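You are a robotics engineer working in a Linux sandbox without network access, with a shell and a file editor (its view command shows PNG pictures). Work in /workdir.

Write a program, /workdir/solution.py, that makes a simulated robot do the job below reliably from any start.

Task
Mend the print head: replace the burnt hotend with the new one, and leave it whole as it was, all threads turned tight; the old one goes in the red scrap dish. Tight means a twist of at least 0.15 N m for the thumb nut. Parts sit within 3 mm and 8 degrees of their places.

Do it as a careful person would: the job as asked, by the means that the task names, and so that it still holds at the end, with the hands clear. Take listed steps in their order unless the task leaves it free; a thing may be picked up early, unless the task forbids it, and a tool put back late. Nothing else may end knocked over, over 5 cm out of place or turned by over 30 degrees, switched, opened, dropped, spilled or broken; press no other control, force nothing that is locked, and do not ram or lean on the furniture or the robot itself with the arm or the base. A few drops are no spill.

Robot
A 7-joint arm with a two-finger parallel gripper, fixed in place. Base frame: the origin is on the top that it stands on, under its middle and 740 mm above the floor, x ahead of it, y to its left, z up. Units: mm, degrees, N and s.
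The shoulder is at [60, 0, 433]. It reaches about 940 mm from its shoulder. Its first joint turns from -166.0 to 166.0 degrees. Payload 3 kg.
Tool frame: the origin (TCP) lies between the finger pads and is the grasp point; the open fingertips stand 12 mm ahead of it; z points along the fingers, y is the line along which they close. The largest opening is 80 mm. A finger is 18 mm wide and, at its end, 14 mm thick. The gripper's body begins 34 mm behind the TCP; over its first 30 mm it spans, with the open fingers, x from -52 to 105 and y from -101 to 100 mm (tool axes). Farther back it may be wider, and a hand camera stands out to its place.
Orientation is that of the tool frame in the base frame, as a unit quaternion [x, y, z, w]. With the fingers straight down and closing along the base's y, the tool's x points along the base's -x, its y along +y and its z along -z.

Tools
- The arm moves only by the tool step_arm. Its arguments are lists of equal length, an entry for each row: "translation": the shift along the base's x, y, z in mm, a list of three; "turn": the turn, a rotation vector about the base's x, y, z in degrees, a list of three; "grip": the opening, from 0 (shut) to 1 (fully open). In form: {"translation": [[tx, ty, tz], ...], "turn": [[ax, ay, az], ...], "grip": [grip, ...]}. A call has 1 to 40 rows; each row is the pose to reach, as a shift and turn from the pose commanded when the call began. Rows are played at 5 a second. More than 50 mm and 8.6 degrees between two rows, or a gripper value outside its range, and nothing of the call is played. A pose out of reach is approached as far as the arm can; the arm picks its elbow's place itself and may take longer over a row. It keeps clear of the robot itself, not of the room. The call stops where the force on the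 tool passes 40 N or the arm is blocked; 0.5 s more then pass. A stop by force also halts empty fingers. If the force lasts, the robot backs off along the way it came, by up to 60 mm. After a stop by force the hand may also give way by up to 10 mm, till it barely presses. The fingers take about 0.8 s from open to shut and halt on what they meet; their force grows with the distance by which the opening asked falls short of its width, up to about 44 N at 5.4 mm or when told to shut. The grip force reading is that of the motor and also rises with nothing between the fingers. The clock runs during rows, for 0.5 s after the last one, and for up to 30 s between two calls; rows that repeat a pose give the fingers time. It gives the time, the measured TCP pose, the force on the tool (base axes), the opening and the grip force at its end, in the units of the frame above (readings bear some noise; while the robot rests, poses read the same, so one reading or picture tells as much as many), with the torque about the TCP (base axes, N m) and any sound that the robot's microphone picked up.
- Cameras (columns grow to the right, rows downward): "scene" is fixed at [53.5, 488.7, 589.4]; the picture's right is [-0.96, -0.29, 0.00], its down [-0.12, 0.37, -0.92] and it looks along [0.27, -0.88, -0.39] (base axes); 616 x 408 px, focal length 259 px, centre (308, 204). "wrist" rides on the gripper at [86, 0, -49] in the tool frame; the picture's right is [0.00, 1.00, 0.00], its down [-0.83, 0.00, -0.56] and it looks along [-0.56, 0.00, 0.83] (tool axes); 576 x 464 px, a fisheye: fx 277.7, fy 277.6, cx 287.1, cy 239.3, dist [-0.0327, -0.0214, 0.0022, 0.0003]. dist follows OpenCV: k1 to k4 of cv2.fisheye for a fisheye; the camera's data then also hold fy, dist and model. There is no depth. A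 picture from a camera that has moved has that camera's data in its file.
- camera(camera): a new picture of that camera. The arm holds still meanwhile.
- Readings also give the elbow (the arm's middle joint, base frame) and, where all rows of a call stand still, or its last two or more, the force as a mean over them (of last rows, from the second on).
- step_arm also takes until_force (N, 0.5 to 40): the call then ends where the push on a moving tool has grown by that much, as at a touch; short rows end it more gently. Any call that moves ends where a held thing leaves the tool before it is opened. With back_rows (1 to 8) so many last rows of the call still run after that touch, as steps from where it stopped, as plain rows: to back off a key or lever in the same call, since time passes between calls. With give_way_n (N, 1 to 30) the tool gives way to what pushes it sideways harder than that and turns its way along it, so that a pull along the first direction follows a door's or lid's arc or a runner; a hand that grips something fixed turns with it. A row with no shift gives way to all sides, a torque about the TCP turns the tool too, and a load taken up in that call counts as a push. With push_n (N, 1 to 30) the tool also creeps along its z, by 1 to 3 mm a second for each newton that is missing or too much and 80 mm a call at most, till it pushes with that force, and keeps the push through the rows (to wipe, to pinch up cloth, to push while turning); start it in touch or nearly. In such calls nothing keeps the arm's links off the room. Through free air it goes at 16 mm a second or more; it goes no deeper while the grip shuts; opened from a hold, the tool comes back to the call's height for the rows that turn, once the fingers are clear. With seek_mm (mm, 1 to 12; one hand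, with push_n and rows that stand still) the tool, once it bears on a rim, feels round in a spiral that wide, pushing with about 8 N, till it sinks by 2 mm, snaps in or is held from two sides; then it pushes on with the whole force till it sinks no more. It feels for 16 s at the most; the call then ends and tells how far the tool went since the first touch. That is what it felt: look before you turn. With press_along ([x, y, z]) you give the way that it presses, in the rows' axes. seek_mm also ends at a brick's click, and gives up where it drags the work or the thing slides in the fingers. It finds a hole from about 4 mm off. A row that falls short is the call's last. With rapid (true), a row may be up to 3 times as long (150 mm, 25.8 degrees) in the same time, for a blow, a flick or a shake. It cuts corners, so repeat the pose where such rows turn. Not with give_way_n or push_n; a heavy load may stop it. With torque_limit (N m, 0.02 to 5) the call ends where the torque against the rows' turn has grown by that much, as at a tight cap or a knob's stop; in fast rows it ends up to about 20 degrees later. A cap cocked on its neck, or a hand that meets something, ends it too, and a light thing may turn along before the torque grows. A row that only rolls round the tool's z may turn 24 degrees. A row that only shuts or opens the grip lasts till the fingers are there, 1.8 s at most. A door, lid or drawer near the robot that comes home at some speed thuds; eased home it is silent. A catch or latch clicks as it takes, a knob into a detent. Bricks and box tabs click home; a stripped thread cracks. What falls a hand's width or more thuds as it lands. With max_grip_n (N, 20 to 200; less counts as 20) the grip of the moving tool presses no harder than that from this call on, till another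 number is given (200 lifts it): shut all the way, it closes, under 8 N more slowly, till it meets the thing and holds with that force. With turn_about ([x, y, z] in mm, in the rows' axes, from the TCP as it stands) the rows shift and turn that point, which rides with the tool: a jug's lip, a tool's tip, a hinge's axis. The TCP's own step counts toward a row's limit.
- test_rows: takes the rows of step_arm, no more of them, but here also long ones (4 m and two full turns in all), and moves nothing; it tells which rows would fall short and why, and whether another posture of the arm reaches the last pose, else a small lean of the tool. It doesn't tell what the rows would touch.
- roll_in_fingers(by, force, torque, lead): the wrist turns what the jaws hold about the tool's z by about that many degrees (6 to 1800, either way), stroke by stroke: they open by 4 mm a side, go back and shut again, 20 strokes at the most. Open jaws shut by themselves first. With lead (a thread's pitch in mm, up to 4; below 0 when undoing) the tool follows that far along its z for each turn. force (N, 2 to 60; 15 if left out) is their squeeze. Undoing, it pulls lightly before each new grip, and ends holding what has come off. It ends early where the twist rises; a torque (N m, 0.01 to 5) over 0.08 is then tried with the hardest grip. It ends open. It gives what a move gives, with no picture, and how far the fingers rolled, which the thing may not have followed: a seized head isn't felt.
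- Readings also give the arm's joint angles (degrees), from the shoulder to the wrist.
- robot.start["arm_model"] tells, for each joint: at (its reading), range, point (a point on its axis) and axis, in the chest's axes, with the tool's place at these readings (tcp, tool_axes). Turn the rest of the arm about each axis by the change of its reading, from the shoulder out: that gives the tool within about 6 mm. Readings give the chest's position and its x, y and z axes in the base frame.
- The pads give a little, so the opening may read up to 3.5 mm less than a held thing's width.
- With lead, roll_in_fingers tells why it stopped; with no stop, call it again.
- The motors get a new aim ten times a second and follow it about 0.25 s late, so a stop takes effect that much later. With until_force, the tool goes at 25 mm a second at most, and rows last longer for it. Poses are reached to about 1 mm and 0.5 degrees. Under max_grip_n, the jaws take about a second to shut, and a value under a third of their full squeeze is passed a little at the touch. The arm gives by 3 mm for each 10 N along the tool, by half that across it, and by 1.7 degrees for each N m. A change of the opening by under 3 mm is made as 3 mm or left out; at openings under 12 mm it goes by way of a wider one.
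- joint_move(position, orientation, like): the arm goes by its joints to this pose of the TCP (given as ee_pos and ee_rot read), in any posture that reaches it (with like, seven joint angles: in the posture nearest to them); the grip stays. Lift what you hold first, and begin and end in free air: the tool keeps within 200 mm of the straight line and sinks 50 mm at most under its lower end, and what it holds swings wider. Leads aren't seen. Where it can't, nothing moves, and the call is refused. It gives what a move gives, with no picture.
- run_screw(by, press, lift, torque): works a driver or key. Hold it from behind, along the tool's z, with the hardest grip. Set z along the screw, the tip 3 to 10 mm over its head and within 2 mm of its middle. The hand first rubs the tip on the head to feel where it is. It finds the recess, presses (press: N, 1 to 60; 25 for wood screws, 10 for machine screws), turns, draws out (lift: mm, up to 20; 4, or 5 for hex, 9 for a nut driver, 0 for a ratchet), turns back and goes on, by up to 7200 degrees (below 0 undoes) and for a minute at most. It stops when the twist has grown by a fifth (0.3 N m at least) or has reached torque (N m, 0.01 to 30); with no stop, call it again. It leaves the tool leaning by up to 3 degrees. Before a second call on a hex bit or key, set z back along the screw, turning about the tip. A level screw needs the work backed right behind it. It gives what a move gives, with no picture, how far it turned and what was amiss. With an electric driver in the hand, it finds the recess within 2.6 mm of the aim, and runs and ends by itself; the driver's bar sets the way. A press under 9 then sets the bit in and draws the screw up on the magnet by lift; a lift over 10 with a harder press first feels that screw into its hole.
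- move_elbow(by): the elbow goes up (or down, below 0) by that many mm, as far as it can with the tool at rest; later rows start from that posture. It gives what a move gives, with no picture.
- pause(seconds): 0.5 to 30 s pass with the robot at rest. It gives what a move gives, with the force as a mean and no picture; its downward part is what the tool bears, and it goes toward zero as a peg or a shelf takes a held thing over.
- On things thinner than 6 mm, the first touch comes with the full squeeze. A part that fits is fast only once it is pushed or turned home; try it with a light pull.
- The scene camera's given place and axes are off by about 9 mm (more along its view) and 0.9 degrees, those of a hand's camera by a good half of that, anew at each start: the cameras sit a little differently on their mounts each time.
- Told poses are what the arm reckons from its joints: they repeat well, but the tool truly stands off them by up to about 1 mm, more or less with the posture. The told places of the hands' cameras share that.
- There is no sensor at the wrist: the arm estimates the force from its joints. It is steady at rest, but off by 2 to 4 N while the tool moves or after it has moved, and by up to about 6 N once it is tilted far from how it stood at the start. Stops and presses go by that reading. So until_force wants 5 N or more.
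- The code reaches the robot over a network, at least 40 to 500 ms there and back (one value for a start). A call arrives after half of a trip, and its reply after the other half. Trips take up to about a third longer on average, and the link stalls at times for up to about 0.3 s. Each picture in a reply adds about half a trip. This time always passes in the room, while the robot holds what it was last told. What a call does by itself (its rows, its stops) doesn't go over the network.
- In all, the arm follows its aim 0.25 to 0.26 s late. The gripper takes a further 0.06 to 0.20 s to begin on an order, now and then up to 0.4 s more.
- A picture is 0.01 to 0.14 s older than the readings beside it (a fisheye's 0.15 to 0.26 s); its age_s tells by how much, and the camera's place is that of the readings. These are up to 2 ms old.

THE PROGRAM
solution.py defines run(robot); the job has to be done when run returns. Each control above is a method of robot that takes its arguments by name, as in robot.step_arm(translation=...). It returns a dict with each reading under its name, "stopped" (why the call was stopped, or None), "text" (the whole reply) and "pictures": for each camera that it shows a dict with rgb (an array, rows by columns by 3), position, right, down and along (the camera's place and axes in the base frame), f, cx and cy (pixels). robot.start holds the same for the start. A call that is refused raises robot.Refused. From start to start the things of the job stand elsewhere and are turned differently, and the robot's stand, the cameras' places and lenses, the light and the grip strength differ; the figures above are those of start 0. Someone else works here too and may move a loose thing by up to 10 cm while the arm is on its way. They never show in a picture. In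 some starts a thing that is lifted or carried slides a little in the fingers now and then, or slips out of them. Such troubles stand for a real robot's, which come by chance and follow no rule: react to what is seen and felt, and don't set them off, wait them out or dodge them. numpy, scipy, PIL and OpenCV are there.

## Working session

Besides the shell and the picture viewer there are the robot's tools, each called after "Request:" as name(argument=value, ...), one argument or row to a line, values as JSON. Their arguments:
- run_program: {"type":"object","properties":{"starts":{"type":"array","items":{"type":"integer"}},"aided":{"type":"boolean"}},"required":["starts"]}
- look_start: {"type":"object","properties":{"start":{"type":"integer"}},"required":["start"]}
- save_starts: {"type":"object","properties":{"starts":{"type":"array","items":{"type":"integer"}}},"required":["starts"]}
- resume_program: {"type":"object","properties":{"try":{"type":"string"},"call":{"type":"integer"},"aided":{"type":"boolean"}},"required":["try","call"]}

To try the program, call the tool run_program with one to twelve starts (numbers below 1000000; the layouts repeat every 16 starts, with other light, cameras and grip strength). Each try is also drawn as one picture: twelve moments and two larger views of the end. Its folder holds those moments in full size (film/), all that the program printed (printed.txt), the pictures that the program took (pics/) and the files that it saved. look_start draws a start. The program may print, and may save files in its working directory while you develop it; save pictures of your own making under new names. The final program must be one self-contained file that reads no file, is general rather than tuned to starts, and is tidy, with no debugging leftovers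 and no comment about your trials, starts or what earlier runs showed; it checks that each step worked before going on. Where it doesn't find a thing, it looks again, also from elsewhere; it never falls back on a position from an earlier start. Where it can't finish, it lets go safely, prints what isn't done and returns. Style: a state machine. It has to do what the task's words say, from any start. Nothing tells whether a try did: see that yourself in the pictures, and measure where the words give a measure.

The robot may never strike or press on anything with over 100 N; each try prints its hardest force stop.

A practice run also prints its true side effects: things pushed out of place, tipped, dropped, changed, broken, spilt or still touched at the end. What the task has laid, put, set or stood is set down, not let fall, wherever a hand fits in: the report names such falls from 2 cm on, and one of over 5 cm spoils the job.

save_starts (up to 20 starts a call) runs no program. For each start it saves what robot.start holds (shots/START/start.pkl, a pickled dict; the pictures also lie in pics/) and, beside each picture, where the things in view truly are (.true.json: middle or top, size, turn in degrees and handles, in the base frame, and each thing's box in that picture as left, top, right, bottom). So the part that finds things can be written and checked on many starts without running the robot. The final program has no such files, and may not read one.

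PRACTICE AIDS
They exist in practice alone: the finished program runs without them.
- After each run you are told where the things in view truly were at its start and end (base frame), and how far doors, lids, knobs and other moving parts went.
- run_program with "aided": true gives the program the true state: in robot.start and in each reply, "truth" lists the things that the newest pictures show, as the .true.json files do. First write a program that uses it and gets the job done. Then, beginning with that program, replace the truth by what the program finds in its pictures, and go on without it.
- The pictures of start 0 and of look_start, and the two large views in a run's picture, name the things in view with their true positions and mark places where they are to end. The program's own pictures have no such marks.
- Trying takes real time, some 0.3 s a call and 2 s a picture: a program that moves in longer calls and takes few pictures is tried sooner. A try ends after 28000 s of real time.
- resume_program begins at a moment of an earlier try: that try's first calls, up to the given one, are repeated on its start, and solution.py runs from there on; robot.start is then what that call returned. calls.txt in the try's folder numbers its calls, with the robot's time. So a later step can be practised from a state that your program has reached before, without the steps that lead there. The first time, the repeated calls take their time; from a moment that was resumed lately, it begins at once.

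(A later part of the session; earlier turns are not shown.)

```bash
cd /workdir/dev; mkdir -p bak3; cp p1_shapes.py p2_vision.py p3_arm.py p4_job.py bak3/; sed -n 1,460p p4_job.py
```

```text
# ---------------------------------------------------------------- planning grips

TILTS = range(-49, 50, 7)
EASY_TILTS = [(tilt, hand_down(0, 0, 0, 0) @ pose(turn=(0, tilt, 0))) for tilt in (-21, 0, 21, 42)]


def cheapest(options, extra_cost, feasible):
    """The best feasible one of some (cost, option) pairs; the extra cost is slow to work out."""
    best, least = None, np.inf
    for cost, option in sorted(options, key=lambda pair: pair[0]):
        if cost >= least:
            break
        cost += extra_cost(option)
        if cost < least and feasible(option):
            best, least = option, cost
    return best


@dataclass
class Grip:
    """A pose of the tool on a thing, with the thing's width there and the opening beforehand."""

    tool: np.ndarray
    width: float
    opening: float


def pinches_at(point, across, width):
    """(cost, pose) pairs of the tool near a point, closing along a direction if that is level."""
    if abs(across[2]) > 0.45:
        return
    ahead = (across[2] * across - Z_AXIS) / np.sqrt(1 - across[2] ** 2)
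    offsets = (0, -2), (0, -6), (4, -3), (-4, -3)
    for side, tilt, (x, z) in itertools.product((1, -1), TILTS, offsets):
        tool = pose(*point)
        tool[:3, :3] = np.column_stack([np.cross(side * across, ahead), side * across, ahead])
        tool = tool @ pose(turn=(0, tilt, 0)) @ pose(x, 0, z)
        tool = raised(tool, max(0, 2.1 - lowest(finger_model(width + 16), tool)))
        aside, _, depth = carry(inverse(tool), point)
        if abs(aside) < 7 and depth < 9.5:
            yield depth / 20 + abs(aside) / 8 + abs(tilt) / 100, tool


def grips_on(kind, frame):
    """The ways to take a thing as it lies, as (cost, grip) pairs.

    The usual grip is the cheapest; then come those from which it is most easily stood upright.
    """
    for twin in range(kind.symmetry):
        own = frame @ pose(yaw=360 * twin / kind.symmetry)
        tools = []
        if lean(own) < 25:
            tools.append((2.5 * (twin > 0 and not kind.round), own @ kind.grip, kind.width))
        for rank, (point, direction, width) in enumerate(kind.pinches):
            for cost, tool in pinches_at(carry(own, point), own[:3, :3] @ direction, width):
                hold = inverse(tool) @ own
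                outcome = min(kind.awkwardness(hand @ hold) + abs(tilt) / 2
                              for tilt, hand in EASY_TILTS)
                tools.append((3 + cost + rank / 10 + outcome / 15, tool, width))
        for cost, tool, width in tools:
            yield cost, Grip(tool, width, min(width + 16, Arm.SPAN))
            yield cost + 0.6, Grip(tool, width, width + 8)


def pushes_on(model, frame, way):
    """Poses of the shut fingers just behind a thing, to push it along a way: (cost, pose) pairs."""
    points, middle = carry(frame, model.points), carry(frame, model.middle)
    across = np.cross(Z_AXIS, way)
    for yaw, tilt, aside, height in itertools.product(
            range(0, 360, 45), (0, -20, 20, -40, 40), (0, -7, 7, -14, 14), (4, 10)):
        tool = hand_down(*(middle + aside * across), bearing(way) + yaw) @ pose(turn=(0, tilt, 0))
        tool = raised(tool, lowest(model, frame) + height - lowest(finger_model(0), tool))
        tips = carry(tool, finger_model(0).points)
        tips = tips[tips[:, 2] < points[:, 2].max() + 3]
        yield ((yaw % 90 + abs(tilt)) / 50 + abs(aside) / 7 + height / 10,
               shifted(tool, ((points @ way).min() - (tips @ way).max() - 3) * way))


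def spiral(pitch, count):
    """Level shifts on a triangular grid, the shortest first."""
    shifts = [pitch * np.array([a + b / 2, b * 0.866, 0])
              for a, b in itertools.product(range(-3, 4), repeat=2)]
    shifts.sort(key=lambda shift: (round(np.linalg.norm(shift), 2), bearing(shift)))
    return shifts[:count]


# ---------------------------------------------------------------- the job

class State(enum.Enum):
    """The job's states. Each is a method of Job that gives the next state."""

    FIND_HEAD = "find_head"
    MEASURE_HEAD = "measure_head"
    SURVEY = "survey"
    CHOOSE = "choose"
    LOCATE = "locate"
    TAKE_OFF = "take_off"
    PICK_UP = "pick_up"
    MAKE_ROOM = "make_room"
    SHOVE = "shove"
    LIFT = "lift"
    PARK = "park"
    DISCARD = "discard"
    INSERT = "insert"
    TIGHTEN = "tighten"
    VERIFY = "verify"
    INSPECT = "inspect"
    RECOVER = "recover"
    GIVE_UP = "give_up"
    END = None


class Place(enum.Enum):
    SEAT = "on its seat"
    TABLE = "on the table"
    ASKEW = "lying on something else"
    HAND = "in the hand"
    UNKNOWN = "not seen in its place"
    DISH = "in the scrap dish"


@dataclass(eq=False)
class Thing:
    """What is known of one thing at present."""

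    name: str
    kind: Kind
    place: Place
    frame: np.ndarray = None        # its pose when last seen
    seat: np.ndarray = None         # its pose on the head, as seen from its grip

    @property
    def body(self):
        return self.kind.model, self.frame


class Job:
    """Strips the head down to the hotend, swaps that, and builds the head up again."""

    HEAD_TOP = 88.0
    LOOSE_TOP = 42.0        # no loose thing on the table stands higher
    CRUISE = 130.0          # the empty hand travels at this height
    HIGH = 340.0            # at this height the hand clears all that is on the table
    HOVER = 50.0            # from this far back the hand looks at what it is about to take
    NUT_HEIGHT = 92.0       # the TCP turns the nut here, with the fingertips clear of the clamp
    PITCH = 0.8             # of the nut's thread
    PATIENCE = 12           # how often the work on one part may go wrong

    def __init__(self, robot):
        self.arm = Arm(robot)
        self.old = Thing("burnt hotend", BURNT_KIND, Place.SEAT)
        self.new = Thing("new hotend", HOTEND_KIND, Place.TABLE)
        self.clamp = Thing("clamp", CLAMP_KIND, Place.SEAT)
        self.nut = Thing("thumb nut", NUT_KIND, Place.SEAT)
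        self.duct = Thing("fan duct", DUCT_KIND, Place.SEAT)
        self.dish = Thing("scrap dish", DISH_KIND, Place.TABLE)
        self.stack = [self.new, self.clamp, self.nut, self.duct]
        self.head = self.ground = None
        self.views = []
        self.part = None            # the part in work
        self.purpose = None         # the state in which it is to be put down
        self.hold = None            # its pose in the tool's axes, while it is held
        self.failed = None          # the state that went wrong last
        self.vain = []              # poses of the tool that have been tried on it in vain
        self.leanings = []          # the ways in which the tops of parked parts have pointed
        self.laid = False           # whether the burnt hotend has been set down in the dish
        self.setbacks = collections.Counter()
        self.faults = Trouble, robot.Refused, ValueError, cv2.error     # the last two from fits

    def run(self):
        state = State.FIND_HEAD
        while state is not State.END:
            LOG.state(self, state)  # dev
            try:
                state = getattr(self, state.value)()
            except self.faults as trouble:
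                print(f"{self.part.name if self.part else 'print head'}, {state.value}: {trouble}")
                self.failed = state
                self.setbacks[self.part] += 4 if isinstance(trouble, Lost) else 1
                state = State.RECOVER if self.setbacks[self.part] < self.PATIENCE else State.GIVE_UP
                state = LOG.trouble(self, state)  # dev

    # -------- getting about

    def bodies(self, *without):
        """The (model, pose) pairs of all that is known."""
        if self.hold is not None:
            self.part.frame = self.arm.tool @ self.hold
        things = [thing for thing in (self.old, self.dish, *self.stack) if thing not in without
                  and thing.frame is not None and thing.place is not Place.UNKNOWN]
        return [(CARRIAGE, self.head), (UNDERSIDE, self.head)] + [thing.body for thing in things]

    def loose_things(self):
        """The things that lie about, other than the part in work."""
        return [thing for thing in (self.dish, self.old, *self.stack)
                if thing is not self.part and thing.frame is not None
                and thing.place in (Place.TABLE, Place.ASKEW)]

    def over_head(self, x, y, z, yaw):
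        return self.head @ hand_down(x, y, z, yaw)

    def clearance(self, tool, opening, bodies):
        """The least room round the hand, less what its bulkier parts should keep to spare."""
        gaps = []
        palm_spare = 3 if self.setbacks[self.part] < 2 else 1.5
        for model, spare in ((finger_model(round(opening)), 0), (PALM, palm_spare)):
            points = carry(tool, model.points)
            gaps += [points[:, 2].min() - spare if spare or points[:, 2].min() < 2 else np.inf,
                     self.ground.gap(points) - 3 * spare]
            gaps += [gap_of_bodies((model, tool), body) - spare for body in bodies]
        return min(gaps)

    def crowding(self, tools, opening, bodies):
        """A cost for the hand's nearness to other things in some poses; inf if it would touch."""
        cost = 0.0
        for tool in tools:
            gap = self.clearance(tool, opening, bodies)
            if gap < 1:
                return np.inf
            cost = max(cost, 0.3 * (6 - gap))
        return cost

    def effort(self, tool):
        """A cost for going to a pose and being there."""
        arm = self.arm
        tries = sum(distance < 10 and angle < 25
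                    for distance, angle in (gap_between(tool, vain) for vain in self.vain))
        return arm.strain(tool) + abs(arm.roll_for(tool) - arm.roll_for(arm.tool)) / 300 + 4 * tries

    def within_reach(self, *tools):
        """Whether the arm can come down to the first pose, and go on to the others."""
        hover = tools[0] @ pose(z=-self.HOVER)
        return self.arm.reaches([lifted_to(hover, self.CRUISE), hover, *tools])

    def aloft(self, tool):
        """A pose, lifted as travel needs. A part is carried low, where a slip does least harm."""
        height = self.CRUISE
        if self.hold is not None:
            corners = np.vstack([carry(frame, model.corners)
                                 for model, frame in self.bodies(self.part)])
            beyond = np.maximum(np.linalg.norm(corners[:, :2] - tool[:2, 3], axis=1) - 55, 0)
            bottom = min(lowest(self.part.kind.model, tool @ self.hold),
                         lowest(finger_model(40), tool))
            height = tool[2, 3] - bottom + max(self.LOOSE_TOP, *(corners[:, 2] - beyond)) + 12
        return lifted_to(tool, max(height, tool[2, 3] - lowest(PALM, tool) + self.HEAD_TOP + 12))

    def go(self, goal):
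        """Go up, across and down to a pose; where room is short, turn in front of the head."""
        arm = self.arm

        def across(start, end):
            return [self.aloft(tool) for tool in arm.route(start, end)]

        start, end = self.aloft(arm.aim), self.aloft(goal)
        if max(gap_between(start, end)) > 8:
            stops = [end]
            if self.ground:
                gaps = [self.ground.gap(carry(tool, PALM.corners))
                        for tool in [start] + across(start, end)]
                if min(gaps) < min(15, gaps[0] - 2, gaps[-1] - 2):
                    front = carry(self.head, (0, -60, max(start[2, 3], end[2, 3])))
                    stops[:0] = [self.aloft(shifted(tool, front - tool[:3, 3]))
                                 for tool in (start, end)]
            if start[2, 3] > arm.aim[2, 3] + 2:
                arm.travel(arm.route(arm.aim, start))
            for stop in stops:
                arm.travel(across(arm.aim, stop))
        if max(gap_between(arm.aim, goal)) > 1:
            arm.travel(arm.route(arm.aim, goal), until_force=15)

    def look_from(self, tool):
        self.go(tool)
        return self.arm.look()

    def look_down_at(self, place, tool, height):
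        """Look past the held part at a place: with the fingers plumb, or else from over a pose."""
        plumb = self.aloft(hand_down(*place[:2], height, tilt_and_yaw(tool)[1]) @ pose(x=-25))
        if self.arm.reaches([plumb]):
            return self.look_from(plumb)
        return self.look_from(self.aloft(lifted_to(tool, height)))

    def viewpoints(self, point, height, without):
        """Poses from which the hand can look at a point, the best first, from various sides."""
        bodies = self.bodies(without)
        targets = point + np.column_stack([25 * ring(8), np.zeros(8)])
        options = []
        for yaw, ahead in itertools.product(range(0, 360, 30), (20, 70)):
            tool = shifted(pose(yaw=yaw) @ hand_down(ahead, 0, height, 0), (*point[:2], 0))
            hidden = behind(targets, carry(tool, self.arm.lens), bodies).mean()
            if self.ground.gap(carry(tool, PALM.corners)) > 15:
                options.append((self.effort(tool) + 4 * hidden + ahead / 300, tool))
        while (best := cheapest(options, lambda tool: 0, self.within_reach)) is not None:
            yield best
            options = [option for option in options if gap_between(option[1], best)[1] > 70]

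    # -------- finding things

    def sight(self, thing, views, by_chance=False):
        """Look for a thing in one or two views, and note its pose if it is plainly there.

        A view that was not taken for the purpose has to show it well.
        """
        kind, others = thing.kind, self.bodies(thing)
        lying, askew = spot_lying(views, kind, others, self.ground), None
        if thing.place is Place.TABLE and thing.frame is not None:
            starts = [kind.settled(thing.frame)]
            if lying:
                shift = carry(lying.frame, kind.model.middle) - carry(starts[0], kind.model.middle)
                starts.append(shifted(starts[0], shift * (1, 1, 0)))
            stayed = best_fit(views, kind, starts, LEVEL, others)
            near = lying and max(kind.misfit(lying.frame, stayed.frame)) < 8
            lying = likelier(stayed, lying, 0 if near else 0.12)
        if len(views) > 1 and thing is not self.dish:
            askew = spot_askew(views, kind, others, self.ground)
            seat = self.head @ kind.seat
            if thing.frame is not None and gap_between(thing.frame, seat)[0] < 50:
                askew = likelier(askew, fit_near(views, kind, seat, others, LOOSE), -0.05)
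        elif thing.place is Place.ASKEW:
            askew = fit_near(views, kind, thing.frame, others, LOOSE)
        sighting = likelier(lying, askew)
        maybe_in_dish = thing is self.old or thing is self.new and self.setbacks[thing]
        if maybe_in_dish and self.dish.frame is not None and not (sighting and sighting.sure):
            sighting = askew = spot_in_dish(views, kind, self.dish.frame, others)
        LOG.sighting(thing, lying, askew, sighting)  # dev
        if not (sighting and sighting.sure):
            return False
        if by_chance and not views[-1].shows_well((kind.model, sighting.frame), others):
            return False
        thing.place = Place.TABLE if sighting is lying else Place.ASKEW
        thing.frame = (sighting.frame if thing.frame is None
                       else kind.twin_nearest(sighting.frame, thing.frame))
        return True

    def review(self, view, besides=None):
        """Look again for the loose things that seem to have moved, as a view shows them."""
        for thing in self.loose_things():
            left = has_left(view, thing.body, self.bodies(thing))
            strays = patches_of(view, thing.kind, self.bodies(), self.ground)
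            if thing is not besides and (left > 0.15 or strays):
                if not self.sight(thing, [view], by_chance=True) and left > 0.5:
                    thing.place = Place.UNKNOWN
                LOG.note("reviewed", thing.name, left, thing.place.name)  # dev
        return view

    def search(self, thing):
        """Find a thing: near its last place, and failing that all round the head."""
        looks = []
        if thing.frame is not None:
            middle = carry(thing.frame, thing.kind.model.middle)
            looks += [(middle, 170 if thing is self.dish else self.CRUISE), (middle, 240)]
        looks += [(carry(self.head, (x, y, 10)), 240) for x, y in (
            (0, 90), (-200, 40), (200, 40), (0, -170), (-220, -170), (220, -170),
            (0, -330), (-380, 0), (380, 0), (300, -320))]
        for point, height in looks:
            views, sides = [], 3 if height < 240 else 2
            for tool in itertools.islice(self.viewpoints(point, height, thing), sides):
                views = views[-1:] + [self.review(self.look_from(tool), thing)]
                enough = len(views) > 1 or thing.place is not Place.UNKNOWN
                if enough and self.sight(thing, views):
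                    if self.hold is None:
                        self.ground.add(views[-1], self.bodies())
                    return views[-1]
        raise Lost(f"the {thing.name} is not to be seen")

    def note_hold(self, view):
        """Note how the part sits in the fingers by now; tells whether that shows plainly."""
        expected = view.tool @ self.hold
        sighting = fit_near([view], self.part.kind, expected, self.bodies(self.part), SLID)
        LOG.held(self, view, sighting)  # dev
        if sighting.fits:
            self.hold = inverse(view.tool) @ sighting.frame
        return sighting.fits

    # -------- states: taking stock

    def find_head(self):
        """Look over the table from high up, sweeping outward from where the hand is."""
        arm = self.arm
        first = np.clip(arm.bearing_of(arm.tool), -60, 60)
        posts = [pose(*arm.shoulder[:2], 0, first + turn) @ hand_down(370, 0, self.HIGH, 0)
                 for turn in (0, 50, 100, 50, 0, -50, -100) if abs(first + turn) <= 130]
        if abs(arm.joints[2]) > 45 or self.failed is State.FIND_HEAD:
            arm.untwist(raised(posts[0], 80))
        else:
            arm.move(lifted_to(arm.aim, self.HIGH))
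        arm.open()
        for post in posts:
            view = self.look_from(post)
            self.head = spot_head(view)
            if self.head is not None:
                return State.MEASURE_HEAD
        raise Lost("it is not to be seen" if view.brightness > 10 else "the pictures are black")

    def measure_head(self):
        """Fit the head, and the camera's seat on the hand, to pictures from five sides."""
        views = [self.look_from(self.over_head(0, -70, 260, 90))]
        self.head = spot_head(views[0])
        if self.head is None:
            raise Trouble("it is not where it seemed to be")
        for place in ((0, -10, 180, 90), (15, -5, 118, 20), (0, 10, 118, 90), (-15, -5, 118, 160)):
            views.append(self.look_from(self.over_head(*place)))
        self.head, self.arm.mount, supports = calibrate(views, self.head)
        LOG.head(self, supports)  # dev
        if np.mean(supports) < 0.35:
            raise Trouble("its pictures do not agree with each other")
        for thing in (self.old, self.clamp, self.nut, self.duct):
            thing.frame = self.head @ thing.kind.seat
        self.views, self.ground = views, Ground(self.head[:3, 3])
        return State.SURVEY

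    def survey(self):
        """Map the table, and make sure that the dish and the new hotend are there."""
        self.views.append(self.look_from(self.over_head(0, -190, 260, 90)))
        missing = [thing for thing in (self.dish, self.new)
                   if not any(self.sight(thing, [view]) for view in self.views)]
        for view in self.views:
            self.ground.add(view, self.bodies())
        for thing in missing:
            self.search(thing)
        return State.CHOOSE

    def choose(self):
        """Pick the next part to move: first what is in the way, then the lowest one missing."""
        for self.part in (self.old, *self.stack):
            if self.part.place is Place.UNKNOWN:
                return State.LOCATE
        missing = [part for part in self.stack if part.place is not Place.SEAT]
        if not missing and self.old.place is Place.DISH:
            self.part = None
            return State.INSPECT
        covering = self.stack[self.stack.index(missing[0]) + 1:] if missing else []
        in_the_way = [part for part in covering if part.place is not Place.TABLE]
        in_the_way.sort(key=lambda part: part.place is Place.ASKEW)
        if in_the_way:
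            self.part, self.purpose = in_the_way[-1], State.PARK
        elif self.old.place is not Place.DISH:
            self.part, self.purpose = self.old, State.DISCARD
        else:
            self.part, self.purpose = missing[0], State.INSERT
        offset = inverse(self.head @ self.part.kind.seat) @ self.part.frame
        on_stud = self.part is self.nut and np.hypot(*offset[:2, 3]) < 3 and offset[2, 3] < 8
        return State.TAKE_OFF if self.part.place is Place.SEAT or on_stud else State.PICK_UP

    def scrap_is_in_dish(self):
        view, dish = self.search(self.dish), self.dish.frame
        if blocks_in_dish(view, dish, burnt=True):
            return True
        sighting = spot_in_dish([view], BURNT_KIND, dish, self.bodies(self.old))
        return sighting is not None and (
            np.abs(carry(inverse(dish) @ sighting.frame, HOTEND.middle)) < (61, 48, 24)).all()

    def locate(self):
        """Find out where a part has got to. One that has fallen into the dish is laid anew."""
        self.arm.open()
        if (self.part is self.old and (self.laid or self.setbacks[self.old] > self.PATIENCE / 2)
                and self.scrap_is_in_dish()):
            self.old.place = Place.DISH
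        else:
```

```bash
cd /workdir/dev; sed -n 460,910p p4_job.py
```

```text
        else:
            self.search(self.part)
        return State.CHOOSE

    # -------- states: taking a part

    def reach_for(self, grip):
        """From the hovering pose, feel the open fingers down to a grip."""
        self.arm.open(grip.opening)
        if self.arm.touches(grip.tool, 9, step=5):
            raise Trouble("the fingers have met something on their way")

    def take_off(self):
        """Take hold of a part on its seat, and note just how it sits."""
        arm, part, kind = self.arm, self.part, self.part.kind
        part.frame = self.head @ kind.seat
        tool = part.frame @ kind.grip
        if part is self.nut:
            tool = lifted_to(tool, self.NUT_HEIGHT)
        self.go(raised(tool, 30))
        self.reach_for(Grip(tool, kind.width, kind.width + 16))
        if part.seat is None and part is not self.old:
            view = arm.look()
            sighting = best_fit([view], kind, [part.frame], FIRM, self.bodies(part), tool[:3, :3])
            LOG.seat(self, sighting)  # dev
            part.seat = sighting.frame if sighting.sure else part.frame
        if part is self.nut:
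            self.unscrew()
        self.hold = inverse(tool) @ part.frame
        arm.shut(kind.width)
        LOG.gripped(self)  # dev
        return State.LIFT

    def roll_nut(self, turns, height, torque):
        """Turn the nut clockwise, or back, in strokes about the middle of the wrist's range."""
        arm = self.arm
        tool = hand_down(*self.nut.seat[:2, 3], height, 0)
        arm.travel(arm.route(arm.aim, arm.with_roll(tool, -90 * np.sign(turns))))
        return arm.roll(360 * turns, self.PITCH * np.sign(turns), torque)

    def unscrew(self):
        for done in range(0, 12, 2):
            if "come off" in self.roll_nut(-2, self.NUT_HEIGHT + min(done, 4) * self.PITCH, 0.6):
                return
        raise Trouble("it does not come off its thread")

    def plan_grip(self, part, bodies):
        """The best grip on a loose part that the hand has room for among the bodies, or None."""
        return cheapest(
            [(cost + self.effort(grip.tool), grip)
             for cost, grip in grips_on(part.kind, part.frame)],
            lambda grip: self.crowding([grip.tool @ pose(z=-back) for back in (0, 20, self.HOVER)],
                                       grip.opening, bodies),
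            lambda grip: self.within_reach(grip.tool))

    def pick_up(self):
        """Find a loose part, look at it from close by until it stays put, and grip it."""
        arm, part = self.arm, self.part
        arm.open()
        self.search(part)
        settled = False
        for _ in range(5):
            before, grip = part.frame, self.plan_grip(part, self.bodies(part))
            if grip is None:
                return State.MAKE_ROOM
            self.go(grip.tool @ pose(z=-self.HOVER))
            if settled:
                break
            if self.sight(part, [self.review(arm.look())]):
                settled = max(part.kind.misfit(before, part.frame)) < 8
            else:
                self.vain.append(grip.tool)
                self.search(part)
        else:
            raise Trouble("it looks different each time")
        self.vain.append(grip.tool)
        self.reach_for(grip)
        self.hold = inverse(arm.tool) @ part.frame
        arm.shut(grip.width)
        self.vain = []
        LOG.gripped(self)  # dev
        return State.LIFT

    def make_room(self):
        """Turn to a loose neighbour that is in the fingers' way, if moving that would help."""
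        for other in self.loose_things():
            if (other is not self.dish and self.plan_grip(self.part, self.bodies(self.part, other))
                    and self.plan_grip(other, self.bodies(other))):
                self.part, self.purpose = other, State.PARK
                return State.PICK_UP
        return State.SHOVE

    def plan_shove(self):
        """The first and the last pose of the tool in the best stroke, or None."""
        model, frame, bodies = *self.part.body, self.bodies(self.part)

        def room(shift):
            moved = shifted(frame, shift + (0, 0, 3))
            return min(self.ground.gap(carry(moved, model.corners)),
                       *[gap_of_bodies((model, moved), body, 70) for body in bodies], 70)

        def leeway(shift):
            middle = carry(frame, [model.middle]) + shift
            return min(self.ground.gap(middle), distance_to(middle, bodies))

        def crowding(stroke):
            approach = [stroke[0] @ pose(z=-back) for back in (0, 25, self.HOVER)]
            return self.crowding(approach + self.arm.path(*stroke, step=20)[::-1], 0, bodies)

        options, at_first, least = [], room(np.zeros(3)), min(leeway(0), 12) - 3
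        for way in np.pad(ring(24), ((0, 0), (0, 1))) @ self.head[:3, :3].T:
            shifts = list(itertools.takewhile(lambda shift: leeway(shift) > least,
                                              [length * way for length in range(30, 151, 15)]))
            merits = [(room(shift) - at_first) / 5 - i / 4 for i, shift in enumerate(shifts)]
            if merits:
                push = shifts[np.argmax(merits)] + 5 * way
                for cost, start in pushes_on(model, frame, way):
                    stroke = start, shifted(start, push)
                    options.append((cost - max(merits) + self.effort(start), stroke))
        return cheapest(options, crowding, lambda stroke: self.within_reach(*stroke))

    def shove(self):
        """Push a part that is hemmed in out into the open, with the shut fingertips."""
        arm, part = self.arm, self.part
        stroke = self.plan_shove()
        if stroke is None:
            part.place = Place.UNKNOWN
            raise Trouble("the fingers have no room to get at it")
        start, end = stroke
        LOG.note("shove", LOG.rel(self.head, part.frame), LOG.rel(self.head, start), (end - start)[:3, 3] @ self.head[:3, :3])  # dev
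        self.vain.append(start)
        self.go(start @ pose(z=-self.HOVER))
        self.reach_for(Grip(start, 0, 0))
        arm.touches(end, 10, step=5)
        part.frame, part.place = shifted(part.frame, (arm.tool - start)[:3, 3]), Place.UNKNOWN
        raise Trouble("it was hemmed in, and has been pushed")

    def lift(self):
        """Draw the part back, slowly till it is free, and take it up."""
        arm = self.arm
        self.part.place = Place.HAND
        self.laid &= self.part is not self.old
        arm.move(arm.aim @ pose(z=-20), step=4)
        arm.move(self.aloft(arm.aim), step=25)
        return self.purpose

    # -------- states: putting a part down

    def plan_set_down(self, spots, level, bodies, cost_of):
        """The best tool pose for standing the part on one of some (cost, place) spots, or None."""
        kind, opening = self.part.kind, min(self.arm.width + 12, Arm.SPAN)
        options = []
        for tilt, yaw in itertools.product(TILTS, range(0, 360, 15)):
            tool = hand_down(0, 0, 0, bearing(self.head[:3, 0]) + yaw) @ pose(turn=(0, tilt, 0))
            middle = carry(tool @ self.hold, kind.model.middle)
            bottom = min(lowest(kind.model, tool @ self.hold),
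                         lowest(finger_model(round(opening)), tool) - 2.1)
            tool = shifted(tool, (-middle[0], -middle[1], level - bottom))
            if lowest(PALM, tool) > level + 4:
                options += [(cost + self.effort(at) + cost_of(at @ self.hold), at)
                            for cost, at in ((cost, shifted(tool, (*xy, 0))) for cost, xy in spots)]

        def crowding(tool):
            body = kind.model, raised(tool @ self.hold, 4)
            if min(gap_of_bodies(body, other) for other in bodies) < 3:
                return np.inf
            return self.crowding([tool, raised(tool, 30)], opening, bodies)

        tool = cheapest(options, crowding, self.within_reach)
        if tool is not None:
            self.vain.append(tool)
        return tool

    def set_down(self, tool, leeway):
        """Lower the part till it stands, at most that much higher than planned, and let go."""
        arm = self.arm
        self.go(raised(tool, 20))
        if not arm.touches(raised(tool, -10), 6, step=2) or arm.tool[2, 3] > tool[2, 3] + leeway:
            raise Trouble("it has not come down where it should")
        LOG.down(self, tool)  # dev
        self.vain = []
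        self.let_go()

    def let_go(self):
        arm = self.arm
        self.part.frame, self.part.place, self.hold = arm.tool @ self.hold, Place.UNKNOWN, None
        arm.open(arm.width + 12)
        arm.move(arm.aim @ pose(z=-30), step=10)

    def abandon(self):
        """Lower the part onto whatever is below it, and let go there."""
        self.arm.touches(raised(self.arm.aim, -self.arm.aim[2, 3]), 6, step=4)
        self.let_go()

    def park(self):
        """Stand the part on bare table in front of the head, as upright as the hold allows.

        One that has to lean is turned another way each time, so that the next grip differs.
        """
        arm, kind = self.arm, self.part.kind
        places = [carry(self.head, (x, y, 0)) for x in range(-300, 301, 50)
                  for y in range(-280, -79, 40) if np.hypot(x, y) > 155]
        places = [place for place in places if 380 < np.hypot(*(place - arm.shoulder)[:2]) < 720]
        places.sort(key=lambda place: np.linalg.norm(place - self.head[:3, 3]))

        def cost_of(frame):
            upright = pose(*frame[:3, 3], bearing(frame[:3, 0]))
            askew = 0 if kind.round else gap_between(upright, self.head)[1]
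            repeats = sum(max(frame[:2, 2] @ way, 0) for way in self.leanings)
            return (kind.awkwardness(frame) / 5 + min(arm.strain(upright @ kind.grip), 2)
                    + askew / 300 + 2 * repeats)

        for _ in range(8):
            bodies = self.bodies(self.part)
            free = [place for place in places if self.ground.room(place) > 50
                    and distance_to([place + (0, 0, 10)], bodies) > 65][:6]
            spots = [(i / 10, place[:2]) for i, place in enumerate(free)]
            tool = self.plan_set_down(spots, 0, bodies, cost_of)
            if tool is None:
                places = [place for place in places if not any(place is tried for tried in free)]
                continue
            place = carry(tool @ self.hold, kind.model.middle) * (1, 1, 0)
            view, hold = self.look_down_at(place, tool, 0), self.hold
            self.note_hold(view)
            self.review(view)
            if not is_bare(view, place, [(kind.model, view.tool @ self.hold)]):
                places = [other for other in places if np.linalg.norm(other - place) > 55]
            elif (max(kind.misfit(self.hold, hold)) < 6
                  and self.clearance(tool, arm.width + 12, self.bodies(self.part)) > 0):
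                self.set_down(tool, 30)
                self.part.place = Place.TABLE
                self.leanings.append(self.part.frame[:2, 2])
                return State.CHOOSE
        raise Trouble("there is no bare place for it")

    def discard(self):
        """Lay the burnt hotend in the dish, once that is seen from right above."""
        for _ in range(6):
            before = self.dish.frame
            spots = [(np.hypot(x, y) / 40, carry(before, (x, y, 0))[:2])
                     for x in (-36, -18, 0, 18, 36) for y in (-22, -11, 0, 11, 22)]
            tool = self.plan_set_down(spots, DISH_FLOOR, self.bodies(self.old),
                                      lambda frame: abs(frame[2, 1]) * 5)
            if tool is None:
                self.search(self.dish)
                continue
            view, hold = self.look_down_at(before[:3, 3], tool, 115), self.hold
            self.note_hold(view)
            if not self.sight(self.dish, [view]):
                self.search(self.dish)
            elif max(*gap_between(before, self.dish.frame), *gap_between(hold, self.hold)) < 6:
                self.set_down(tool, 14)
                self.laid = True
                return State.LOCATE
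        raise Trouble("there is no way to lay it in the dish")

    # -------- states: building up

    def insert(self):
        """Bring the part to its seat; one held badly or the wrong way round is taken anew."""
        part, kind = self.part, self.part.kind
        seat = self.head @ kind.seat if part.seat is None else part.seat
        usual = inverse(kind.grip)
        if kind.round or self.setbacks[part] > self.PATIENCE / 2:
            self.hold = kind.twin_nearest(self.hold, usual)
        if (gap_between(self.hold, usual)[1] < 45 and kind.misfit(self.hold, usual)[1] < 12
                and self.note_hold(self.look_from(self.aloft(seat @ kind.grip)))):
            distance, angle = kind.misfit(self.hold, usual)
            if distance < 3.5 and angle < 6:
                return self.seat_part(seat @ inverse(self.hold))
        raise Trouble("it has to be taken anew")

    def seat_part(self, goal):
        part = self.part
        {self.new: self.seat_hotend, self.clamp: self.seat_clamp,
         self.nut: self.start_nut, self.duct: self.seat_duct}[part](goal)
        LOG.seated(self, goal)  # dev
        if part is self.nut:
            return State.TIGHTEN
        self.let_go()
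        return State.VERIFY

    def height_over(self, goal):
        return self.arm.tool[2, 3] - goal[2, 3]

    def lower_past(self, rim, depth, goals):
        """Try the goals in turn till the part sinks past a rim that high over its seat."""
        arm = self.arm
        for goal in goals:
            arm.settle(raised(goal, rim + 2.5))
            arm.touches(raised(arm.aim, -depth - 4), 7, step=1)
            LOG.tried(self, goal)  # dev
            if self.height_over(goal) < rim - depth / 2:
                return shifted(goal, (arm.tool - goal)[:3, 3] * (1, 1, 0))
        raise Trouble("it does not go in")

    def seat_hotend(self, goal):
        """Feel for the rib with the hotend's neck, centre the neck on it and lower it."""
        arm, along = self.arm, self.head[:3, 1]
        for step in (0, 1, -1, 2, -2, 3, -3, 4, -4):
            start = shifted(goal, 0.7 * step * along)
            arm.settle(raised(start, 8))
            arm.move(raised(arm.aim, -4.8), step=1, until_force=15)
            LOG.tried(self, start)  # dev
            if self.height_over(goal) > 4.8:
                continue
            middle, walls = arm.aim, []
            for side in (1, -1, 1):
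                arm.move(shifted(middle, 2.5 * side * along), step=0.7)
                walls.append((arm.tool - start)[:3, 3] @ along)
            LOG.walls(self, start, walls)  # dev
            arm.move(shifted(middle, np.mean(walls[1:]) * along), step=1)
            if walls[2] - walls[1] < 2.2:
                arm.touches(raised(arm.aim, -5), 12, step=1)
                if self.height_over(goal) < 1.5:
                    return
        raise Trouble("its neck does not find the rib")

    def seat_clamp(self, goal):
        """Thread the clamp on the stud, then swing it about that till the pin goes in."""
        goal = self.lower_past(15.3, 3, [shifted(goal, shift) for shift in spiral(1.1, 13)])
        stud = carry(self.head, NUT_KIND.seat[:3, 3])
        goal = self.lower_past(6.6, 3, [nudged(goal, np.array([0, 0, 0, 0, 0, turn]), stud)
                                        for turn in (0, -2, 2, -4, 4)])
        self.arm.touches(raised(goal, -4), 10, step=1)
        if self.height_over(goal) > 1.5:
            raise Trouble("it does not go all the way down")

    def start_nut(self, goal):
        """Press the nut on the stud and turn it a little, till the thread holds a light pull."""
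        arm = self.arm
        for shift in spiral(1.2, 7):
            arm.settle(raised(shifted(goal, shift), 10))
            arm.touches(raised(arm.aim, -9), 7, step=1)
            LOG.tried(self, goal)  # dev
            arm.move(raised(arm.tool, -1.5))
            axis = (arm.aim @ self.hold)[:3, 3]
            arm.move(nudged(arm.aim, np.array([0, 0, -0.3, 0, 0, -120]), axis))
            if arm.resists_pull(3.5):
                arm.move(arm.tool)
                return
            arm.move(raised(arm.aim, 5))
        raise Trouble("its thread does not take")

    def seat_duct(self, goal):
        """Lower the duct between its guides and press it till it snaps home."""
        arm = self.arm
        goal = self.lower_past(3.8, 2.4, [shifted(goal, shift) for shift in spiral(0.9, 13)])
        rest = arm.tool
        for depth in (8, 11, 14):
            press = raised(rest, -depth)
            arm.play(arm.path(arm.aim, press, 1.5) + [press])
            LOG.note("press", self.height_over(rest), self.height_over(goal), arm.force)  # dev
            if arm.resists_pull(2.5):
                arm.play(arm.path(arm.aim, press, 1.5) + [press])
                LOG.note("press", self.height_over(rest), self.height_over(goal), arm.force)  # dev
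                arm.move(raised(arm.tool, -0.5), step=2)
                return
        raise Trouble("it does not snap home")

    def tighten(self):
        """Run the nut down till the twist rises twice in a row, then give it a last firm turn."""
        self.nut.frame, self.nut.place, self.hold = self.nut.seat, Place.UNKNOWN, None
        self.arm.open(self.arm.width + 12)
        tight = 0
        for _ in range(12):
            ended = self.roll_nut(1, self.NUT_HEIGHT + 0.5, 0.25)
            tight = tight + 1 if "rose to the torque" in ended else 0
            if tight == 2:
                self.roll_nut(0.25, self.NUT_HEIGHT + 0.5, 0.5)
                return State.VERIFY
        raise Trouble("it does not get tight")

    # -------- states: checking

    def head_views(self):
        self.go(lifted_to(self.arm.aim, self.CRUISE))
        self.arm.open()
        return [self.look_from(self.over_head(*place))
                for place in ((0, 10, 118, 90), (15, 0, 118, 10))]

    def check_seat(self, part, views):
        """Measure a part on the head, and note whether it sits right."""
        seat = self.head @ part.kind.seat
        sighting = fit_near(views, part.kind, seat, self.bodies(part), LOOSE)
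        distance, angle = part.kind.misfit(sighting.frame, seat)
        LOG.checked(self, part, sighting)  # dev
        if not (sighting.sure and distance < 2.2 and angle < 5):
            part.place = Place.UNKNOWN
            raise Trouble(f"the {part.name} does not sit right")
        part.place, part.frame = Place.SEAT, part.kind.twin_nearest(sighting.frame, seat)

    def verify(self):
        self.check_seat(self.part, self.head_views())
        return State.CHOOSE

    def inspect(self):
        """See once more that all is in its place, and take the hand away."""
        if not self.scrap_is_in_dish():
            self.old.place = Place.UNKNOWN
            raise Trouble("the burnt hotend is not in the dish")
        views = self.head_views()
        for part in (self.clamp, self.nut, self.duct):
            self.check_seat(part, views)
        self.go(self.over_head(0, -90, 240, 90))
        print("Done: the head is whole with the new hotend, and the burnt one is in the dish.")
        return State.END

    # -------- states: when something has gone wrong

    def recover(self):
        """Get clear. A part that is still held is put down; one that is not is looked for."""
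        arm = self.arm
        if self.ground is None:
            return State.FIND_HEAD
        if arm.held_width and self.failed not in (State.LIFT, State.RECOVER):
            self.lift()
            return State.PARK
        if arm.held_width:
            self.abandon()
        elif self.hold is not None:
            part, height = self.part, min(arm.tool[2, 3], 40)
            self.let_go()
            part.frame = raised(part.frame, height - part.frame[2, 3])
            LOG.dropped(self)  # dev
        else:
            arm.move(arm.aim @ pose(z=-30), step=10)
        return State.CHOOSE

    def give_up(self):
        """Put down what is held, take the hand away, and say what is left undone."""
        arm = self.arm
        for step in (self.lift, self.park, self.abandon):
            with contextlib.suppress(*self.faults):
                if arm.held_width:
                    step()
        with contextlib.suppress(*self.faults):
            if not arm.held_width:
                arm.open(arm.width + 12)
            arm.move(lifted_to(arm.aim, 240))
        for thing in (self.old, *self.stack):
            if thing.place is not (Place.DISH if thing is self.old else Place.SEAT):
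                print(f"Not done: the {thing.name} is {thing.place.value}.")
        return State.END


def run(robot):
    Job(robot).run()
```

Request:
run_program(
  starts=[307,435,385,391,390,410,405,381,412,436,406,369],
  aided=true,
)

```text
start 307: the program ran to its end; ended at 37 s after 33 calls; force stops 0; side effects: none; picture: runs/069_start307/film.png
truly, at the start (base frame, mm): new hotend middle [117.0, 521.0, 11.0], turned -141.0 degrees; hotend clamp middle [164.0, 614.0, 67.0], turned 45.0 degrees; thumb nut middle [178.0, 628.0, 78.0], turned 45.0 degrees; fan duct middle [184.0, 593.0, 55.0], turned 45.0 degrees; burnt hotend middle [181.0, 597.0, 50.0], turned 45.0 degrees; red scrap dish inside top [331.0, 782.0, 4.0], turned 11.0 degrees
truly, at the end (base frame, mm): new hotend middle [117.0, 521.0, 11.0], turned -141.0 degrees; hotend clamp middle [164.0, 614.0, 67.0], turned 45.0 degrees; thumb nut middle [178.0, 628.0, 78.0], turned 45.0 degrees; fan duct middle [184.0, 593.0, 55.0], turned 45.0 degrees; burnt hotend middle [181.0, 597.0, 50.0], turned 45.0 degrees; red scrap dish inside top [331.0, 782.0, 4.0], turned 11.0 degrees; leaflet middle [-28.0, 755.0, 133.0], turned 46.0 degrees; red scrap dish middle [331.0, 782.0, 14.0], turned 11.0 degrees; stepper motor middle [546.0, 769.0, 31.0], turned 35.0 degrees
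measured; joints [60.5, 39.0, 16.9, 116.4, -23.4, 27.8, -113.3] elbow [167.0, 238.0, 629.0]

start 435: the program ran to its end; ended at 37 s after 33 calls; force stops 0; side effects: none; picture: runs/069_start435/film.png
truly, at the start (base frame, mm): new hotend middle [117.0, 521.0, 11.0], turned -141.0 degrees; hotend clamp middle [164.0, 614.0, 67.0], turned 45.0 degrees; thumb nut middle [178.0, 628.0, 78.0], turned 45.0 degrees; fan duct middle [184.0, 593.0, 55.0], turned 45.0 degrees; burnt hotend middle [181.0, 597.0, 50.0], turned 45.0 degrees; red scrap dish inside top [331.0, 782.0, 4.0], turned 11.0 degrees
truly, at the end (base frame, mm): new hotend middle [117.0, 521.0, 11.0], turned -141.0 degrees; hotend clamp middle [164.0, 614.0, 67.0], turned 45.0 degrees; thumb nut middle [178.0, 628.0, 78.0], turned 45.0 degrees; fan duct middle [184.0, 593.0, 55.0], turned 45.0 degrees; burnt hotend middle [181.0, 597.0, 50.0], turned 45.0 degrees; red scrap dish inside top [331.0, 782.0, 4.0], turned 11.0 degrees; leaflet middle [-28.0, 755.0, 133.0], turned 46.0 degrees; red scrap dish middle [331.0, 782.0, 14.0], turned 11.0 degrees
measured; joints [60.5, 40.0, 16.8, 114.2, -22.7, 28.8, -108.3] elbow [169.1, 241.0, 623.9]

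start 385: the program ran to its end; ended at 36 s after 32 calls; force stops 0; side effects: none; picture: runs/069_start385/film.png
truly, at the start (base frame, mm): new hotend middle [17.0, 559.0, 11.0], turned -78.0 degrees; hotend clamp middle [164.0, 543.0, 67.0], turned 45.0 degrees; thumb nut middle [178.0, 557.0, 78.0], turned 45.0 degrees; fan duct middle [184.0, 523.0, 55.0], turned 45.0 degrees; burnt hotend middle [181.0, 526.0, 50.0], turned 45.0 degrees; red scrap dish inside top [327.0, 551.0, 4.0], turned 60.0 degrees; filament spool middle [-475.0, 347.0, 32.0], turned 45.0 degrees
truly, at the end (base frame, mm): new hotend middle [17.0, 559.0, 11.0], turned -78.0 degrees; hotend clamp middle [164.0, 543.0, 67.0], turned 45.0 degrees; thumb nut middle [178.0, 557.0, 78.0], turned 45.0 degrees; fan duct middle [184.0, 523.0, 55.0], turned 45.0 degrees; burnt hotend middle [181.0, 526.0, 50.0], turned 45.0 degrees; red scrap dish inside top [327.0, 551.0, 4.0], turned 60.0 degrees; red scrap dish middle [327.0, 551.0, 14.0], turned 60.0 degrees; leaflet middle [29.0, 830.0, 133.0], turned 46.0 degrees
measured; joints [61.3, 32.9, 14.3, 128.1, -22.4, 21.1, -107.5] elbow [157.0, 218.9, 654.9]

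start 391: the program ran to its end; ended at 35 s after 28 calls; force stops 0; side effects: none; picture: runs/069_start391/film.png
truly, at the start (base frame, mm): new hotend middle [219.0, 470.0, 11.0], turned 16.0 degrees; hotend clamp middle [93.0, 543.0, 67.0], turned 45.0 degrees; thumb nut middle [107.0, 557.0, 78.0], turned 45.0 degrees; fan duct middle [114.0, 523.0, 55.0], turned 45.0 degrees; burnt hotend middle [110.0, 526.0, 50.0], turned 45.0 degrees; red scrap dish inside top [261.0, 672.0, 4.0], turned 76.0 degrees
truly, at the end (base frame, mm): new hotend middle [219.0, 470.0, 11.0], turned 16.0 degrees; hotend clamp middle [93.0, 543.0, 67.0], turned 45.0 degrees; thumb nut middle [107.0, 557.0, 78.0], turned 45.0 degrees; fan duct middle [114.0, 523.0, 55.0], turned 45.0 degrees; burnt hotend middle [110.0, 526.0, 50.0], turned 45.0 degrees; red scrap dish inside top [261.0, 672.0, 4.0], turned 76.0 degrees; red scrap dish middle [261.0, 672.0, 14.0], turned 76.0 degrees; leaflet middle [-33.0, 805.0, 133.0], turned 51.0 degrees; stepper motor middle [476.0, 698.0, 31.0], turned 35.0 degrees
measured; joints [66.1, 31.8, 15.5, 130.8, -25.5, 19.9, -98.5] elbow [134.9, 222.9, 660.1]

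start 390: the program ran to its end; ended at 34 s after 20 calls; force stops 0; side effects: none; picture: runs/069_start390/film.png
truly, at the start (base frame, mm): new hotend middle [78.0, 475.0, 11.0], turned -159.0 degrees; hotend clamp middle [128.0, 578.0, 67.0], turned 45.0 degrees; thumb nut middle [143.0, 593.0, 78.0], turned 45.0 degrees; fan duct middle [149.0, 558.0, 55.0], turned 45.0 degrees; burnt hotend middle [145.0, 562.0, 50.0], turned 45.0 degrees; red scrap dish inside top [256.0, 643.0, 4.0], turned 62.0 degrees
truly, at the end (base frame, mm): new hotend middle [78.0, 475.0, 11.0], turned -159.0 degrees; hotend clamp middle [128.0, 578.0, 67.0], turned 45.0 degrees; thumb nut middle [143.0, 593.0, 78.0], turned 45.0 degrees; fan duct middle [149.0, 558.0, 55.0], turned 45.0 degrees; burnt hotend middle [145.0, 562.0, 50.0], turned 45.0 degrees; red scrap dish inside top [256.0, 643.0, 4.0], turned 62.0 degrees; red scrap dish middle [256.0, 643.0, 14.0], turned 62.0 degrees; leaflet middle [-15.0, 742.0, 133.0], turned 50.0 degrees; stepper motor middle [511.0, 733.0, 31.0], turned 35.0 degrees
measured; joints [63.0, 35.7, 17.0, 123.1, -24.0, 24.2, -103.1] elbow [151.0, 231.9, 644.0]

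start 410: the program ran to its end; ended at 28 s after 20 calls; force stops 0; side effects: none; picture: runs/069_start410/film.png
truly, at the start (base frame, mm): new hotend middle [59.0, 417.0, 11.0], turned 114.0 degrees; hotend clamp middle [128.0, 508.0, 67.0], turned 45.0 degrees; thumb nut middle [143.0, 522.0, 78.0], turned 45.0 degrees; fan duct middle [149.0, 487.0, 55.0], turned 45.0 degrees; burnt hotend middle [145.0, 491.0, 50.0], turned 45.0 degrees; red scrap dish inside top [267.0, 583.0, 4.0], turned 59.0 degrees; leaflet middle [-54.0, 608.0, 133.0], turned 48.0 degrees
truly, at the end (base frame, mm): new hotend middle [59.0, 417.0, 11.0], turned 114.0 degrees; hotend clamp middle [128.0, 508.0, 67.0], turned 45.0 degrees; thumb nut middle [143.0, 522.0, 78.0], turned 45.0 degrees; fan duct middle [149.0, 487.0, 55.0], turned 45.0 degrees; burnt hotend middle [145.0, 491.0, 50.0], turned 45.0 degrees; red scrap dish inside top [267.0, 583.0, 4.0], turned 59.0 degrees; red scrap dish middle [267.0, 583.0, 14.0], turned 59.0 degrees; leaflet middle [-54.0, 608.0, 133.0], turned 48.0 degrees
measured; joints [64.2, 28.6, 13.3, 137.0, -23.8, 16.3, -103.2] elbow [139.9, 208.1, 671.9]

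start 405: the program ran to its end; ended at 29 s after 20 calls; force stops 0; side effects: none; picture: runs/069_start405/film.png
truly, at the start (base frame, mm): new hotend middle [27.0, 523.0, 11.0], turned -135.0 degrees; hotend clamp middle [164.0, 614.0, 67.0], turned 45.0 degrees; thumb nut middle [178.0, 628.0, 78.0], turned 45.0 degrees; fan duct middle [184.0, 593.0, 55.0], turned 45.0 degrees; burnt hotend middle [181.0, 597.0, 50.0], turned 45.0 degrees; red scrap dish inside top [324.0, 768.0, 4.0], turned 60.0 degrees; filament spool middle [-475.0, 418.0, 32.0], turned 45.0 degrees
truly, at the end (base frame, mm): new hotend middle [27.0, 523.0, 11.0], turned -135.0 degrees; hotend clamp middle [164.0, 614.0, 67.0], turned 45.0 degrees; thumb nut middle [178.0, 628.0, 78.0], turned 45.0 degrees; fan duct middle [184.0, 593.0, 55.0], turned 45.0 degrees; burnt hotend middle [181.0, 597.0, 50.0], turned 45.0 degrees; red scrap dish inside top [324.0, 768.0, 4.0], turned 60.0 degrees; red scrap dish middle [324.0, 768.0, 14.0], turned 60.0 degrees; leaflet middle [-1.0, 805.0, 133.0], turned 58.0 degrees
measured; joints [61.7, 39.8, 16.2, 114.4, -22.2, 28.8, -107.9] elbow [165.2, 243.0, 625.1]

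start 381: the program ran to its end; ended at 33 s after 20 calls; force stops 0; side effects: none; picture: runs/069_start381/film.png
truly, at the start (base frame, mm): new hotend middle [148.0, 611.0, 11.0], turned -123.0 degrees; hotend clamp middle [235.0, 614.0, 67.0], turned 45.0 degrees; thumb nut middle [249.0, 628.0, 78.0], turned 45.0 degrees; fan duct middle [255.0, 593.0, 55.0], turned 45.0 degrees; burnt hotend middle [251.0, 597.0, 50.0], turned 45.0 degrees; red scrap dish inside top [330.0, 750.0, 4.0], turned 74.0 degrees; filament spool middle [-404.0, 418.0, 32.0], turned 45.0 degrees
truly, at the end (base frame, mm): new hotend middle [148.0, 611.0, 11.0], turned -123.0 degrees; hotend clamp middle [235.0, 614.0, 67.0], turned 45.0 degrees; thumb nut middle [249.0, 628.0, 78.0], turned 45.0 degrees; fan duct middle [255.0, 593.0, 55.0], turned 45.0 degrees; burnt hotend middle [251.0, 597.0, 50.0], turned 45.0 degrees; red scrap dish inside top [330.0, 750.0, 4.0], turned 74.0 degrees; red scrap dish middle [330.0, 750.0, 14.0], turned 74.0 degrees; leaflet middle [100.0, 818.0, 133.0], turned 41.0 degrees
measured; joints [56.9, 41.8, 15.5, 110.2, -20.4, 30.5, -115.5] elbow [188.9, 237.9, 616.1]

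start 412: the program ran to its end; ended at 26 s after 19 calls; force stops 0; side effects: none; picture: runs/069_start412/film.png
truly, at the start (base frame, mm): new hotend middle [78.0, 435.0, 11.0], turned 170.0 degrees; hotend clamp middle [164.0, 543.0, 67.0], turned 45.0 degrees; thumb nut middle [178.0, 557.0, 78.0], turned 45.0 degrees; fan duct middle [184.0, 523.0, 55.0], turned 45.0 degrees; burnt hotend middle [181.0, 526.0, 50.0], turned 45.0 degrees; red scrap dish inside top [274.0, 789.0, 4.0], turned 55.0 degrees; leaflet middle [-92.0, 624.0, 133.0], turned 36.0 degrees
truly, at the end (base frame, mm): new hotend middle [78.0, 435.0, 11.0], turned 170.0 degrees; hotend clamp middle [164.0, 543.0, 67.0], turned 45.0 degrees; thumb nut middle [178.0, 557.0, 78.0], turned 45.0 degrees; fan duct middle [184.0, 523.0, 55.0], turned 45.0 degrees; burnt hotend middle [181.0, 526.0, 50.0], turned 45.0 degrees; red scrap dish inside top [274.0, 789.0, 4.0], turned 55.0 degrees; leaflet middle [-92.0, 624.0, 133.0], turned 36.0 degrees; red scrap dish middle [274.0, 789.0, 14.0], turned 55.0 degrees
measured; joints [81.9, 30.8, -3.5, 130.5, 5.1, 19.0, -128.0] elbow [98.1, 230.0, 662.1]

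start 436: the program ran to its end; ended at 26 s after 19 calls; force stops 0; side effects: none; picture: runs/069_start436/film.png
truly, at the start (base frame, mm): new hotend middle [166.0, 705.0, 11.0], turned -66.0 degrees; hotend clamp middle [199.0, 649.0, 67.0], turned 45.0 degrees; thumb nut middle [213.0, 663.0, 78.0], turned 45.0 degrees; fan duct middle [220.0, 629.0, 55.0], turned 45.0 degrees; burnt hotend middle [216.0, 632.0, 50.0], turned 45.0 degrees; red scrap dish inside top [348.0, 731.0, 4.0], turned 56.0 degrees; filament spool middle [-439.0, 453.0, 32.0], turned 45.0 degrees; leaflet middle [-38.0, 758.0, 133.0], turned 40.0 degrees
truly, at the end (base frame, mm): new hotend middle [166.0, 705.0, 11.0], turned -66.0 degrees; hotend clamp middle [199.0, 649.0, 67.0], turned 45.0 degrees; thumb nut middle [213.0, 663.0, 78.0], turned 45.0 degrees; fan duct middle [220.0, 629.0, 55.0], turned 45.0 degrees; burnt hotend middle [216.0, 632.0, 50.0], turned 45.0 degrees; red scrap dish inside top [348.0, 731.0, 4.0], turned 56.0 degrees; red scrap dish middle [348.0, 731.0, 14.0], turned 56.0 degrees; leaflet middle [-38.0, 758.0, 133.0], turned 40.0 degrees
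measured; joints [83.7, 43.7, -7.2, 104.3, 9.0, 32.5, -131.2] elbow [100.9, 274.9, 605.2]

start 406: the program ran to its end; ended at 26 s after 19 calls; force stops 0; side effects: none; picture: runs/069_start406/film.png
truly, at the start (base frame, mm): new hotend middle [78.0, 475.0, 11.0], turned -159.0 degrees; hotend clamp middle [128.0, 578.0, 67.0], turned 45.0 degrees; thumb nut middle [143.0, 593.0, 78.0], turned 45.0 degrees; fan duct middle [149.0, 558.0, 55.0], turned 45.0 degrees; burnt hotend middle [145.0, 562.0, 50.0], turned 45.0 degrees; red scrap dish inside top [256.0, 643.0, 4.0], turned 62.0 degrees; leaflet middle [-15.0, 742.0, 133.0], turned 50.0 degrees
truly, at the end (base frame, mm): new hotend middle [78.0, 475.0, 11.0], turned -159.0 degrees; hotend clamp middle [128.0, 578.0, 67.0], turned 45.0 degrees; thumb nut middle [143.0, 593.0, 78.0], turned 45.0 degrees; fan duct middle [149.0, 558.0, 55.0], turned 45.0 degrees; burnt hotend middle [145.0, 562.0, 50.0], turned 45.0 degrees; red scrap dish inside top [256.0, 643.0, 4.0], turned 62.0 degrees; red scrap dish middle [256.0, 643.0, 14.0], turned 62.0 degrees; leaflet middle [-15.0, 742.0, 133.0], turned 50.0 degrees
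measured; joints [92.9, 33.8, -9.8, 124.9, 14.0, 22.3, -130.3] elbow [62.0, 243.9, 650.0]

start 369: the program ran to its end; ended at 28 s after 19 calls; force stops 0; side effects: none; picture: runs/069_start369/film.png
truly, at the start (base frame, mm): new hotend middle [17.0, 559.0, 11.0], turned -78.0 degrees; hotend clamp middle [164.0, 543.0, 67.0], turned 45.0 degrees; thumb nut middle [178.0, 557.0, 78.0], turned 45.0 degrees; fan duct middle [184.0, 523.0, 55.0], turned 45.0 degrees; burnt hotend middle [181.0, 526.0, 50.0], turned 45.0 degrees; red scrap dish inside top [327.0, 551.0, 4.0], turned 60.0 degrees; filament spool middle [-475.0, 347.0, 32.0], turned 45.0 degrees; leaflet middle [29.0, 830.0, 133.0], turned 46.0 degrees
truly, at the end (base frame, mm): new hotend middle [17.0, 559.0, 11.0], turned -78.0 degrees; hotend clamp middle [164.0, 543.0, 67.0], turned 45.0 degrees; thumb nut middle [178.0, 557.0, 78.0], turned 45.0 degrees; fan duct middle [184.0, 523.0, 55.0], turned 45.0 degrees; burnt hotend middle [181.0, 526.0, 50.0], turned 45.0 degrees; red scrap dish inside top [327.0, 551.0, 4.0], turned 60.0 degrees; red scrap dish middle [327.0, 551.0, 14.0], turned 60.0 degrees; leaflet middle [29.0, 830.0, 133.0], turned 46.0 degrees
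measured; joints [102.0, 33.9, -20.2, 127.9, 29.8, 22.9, -144.9] elbow [37.9, 241.0, 652.0]
```

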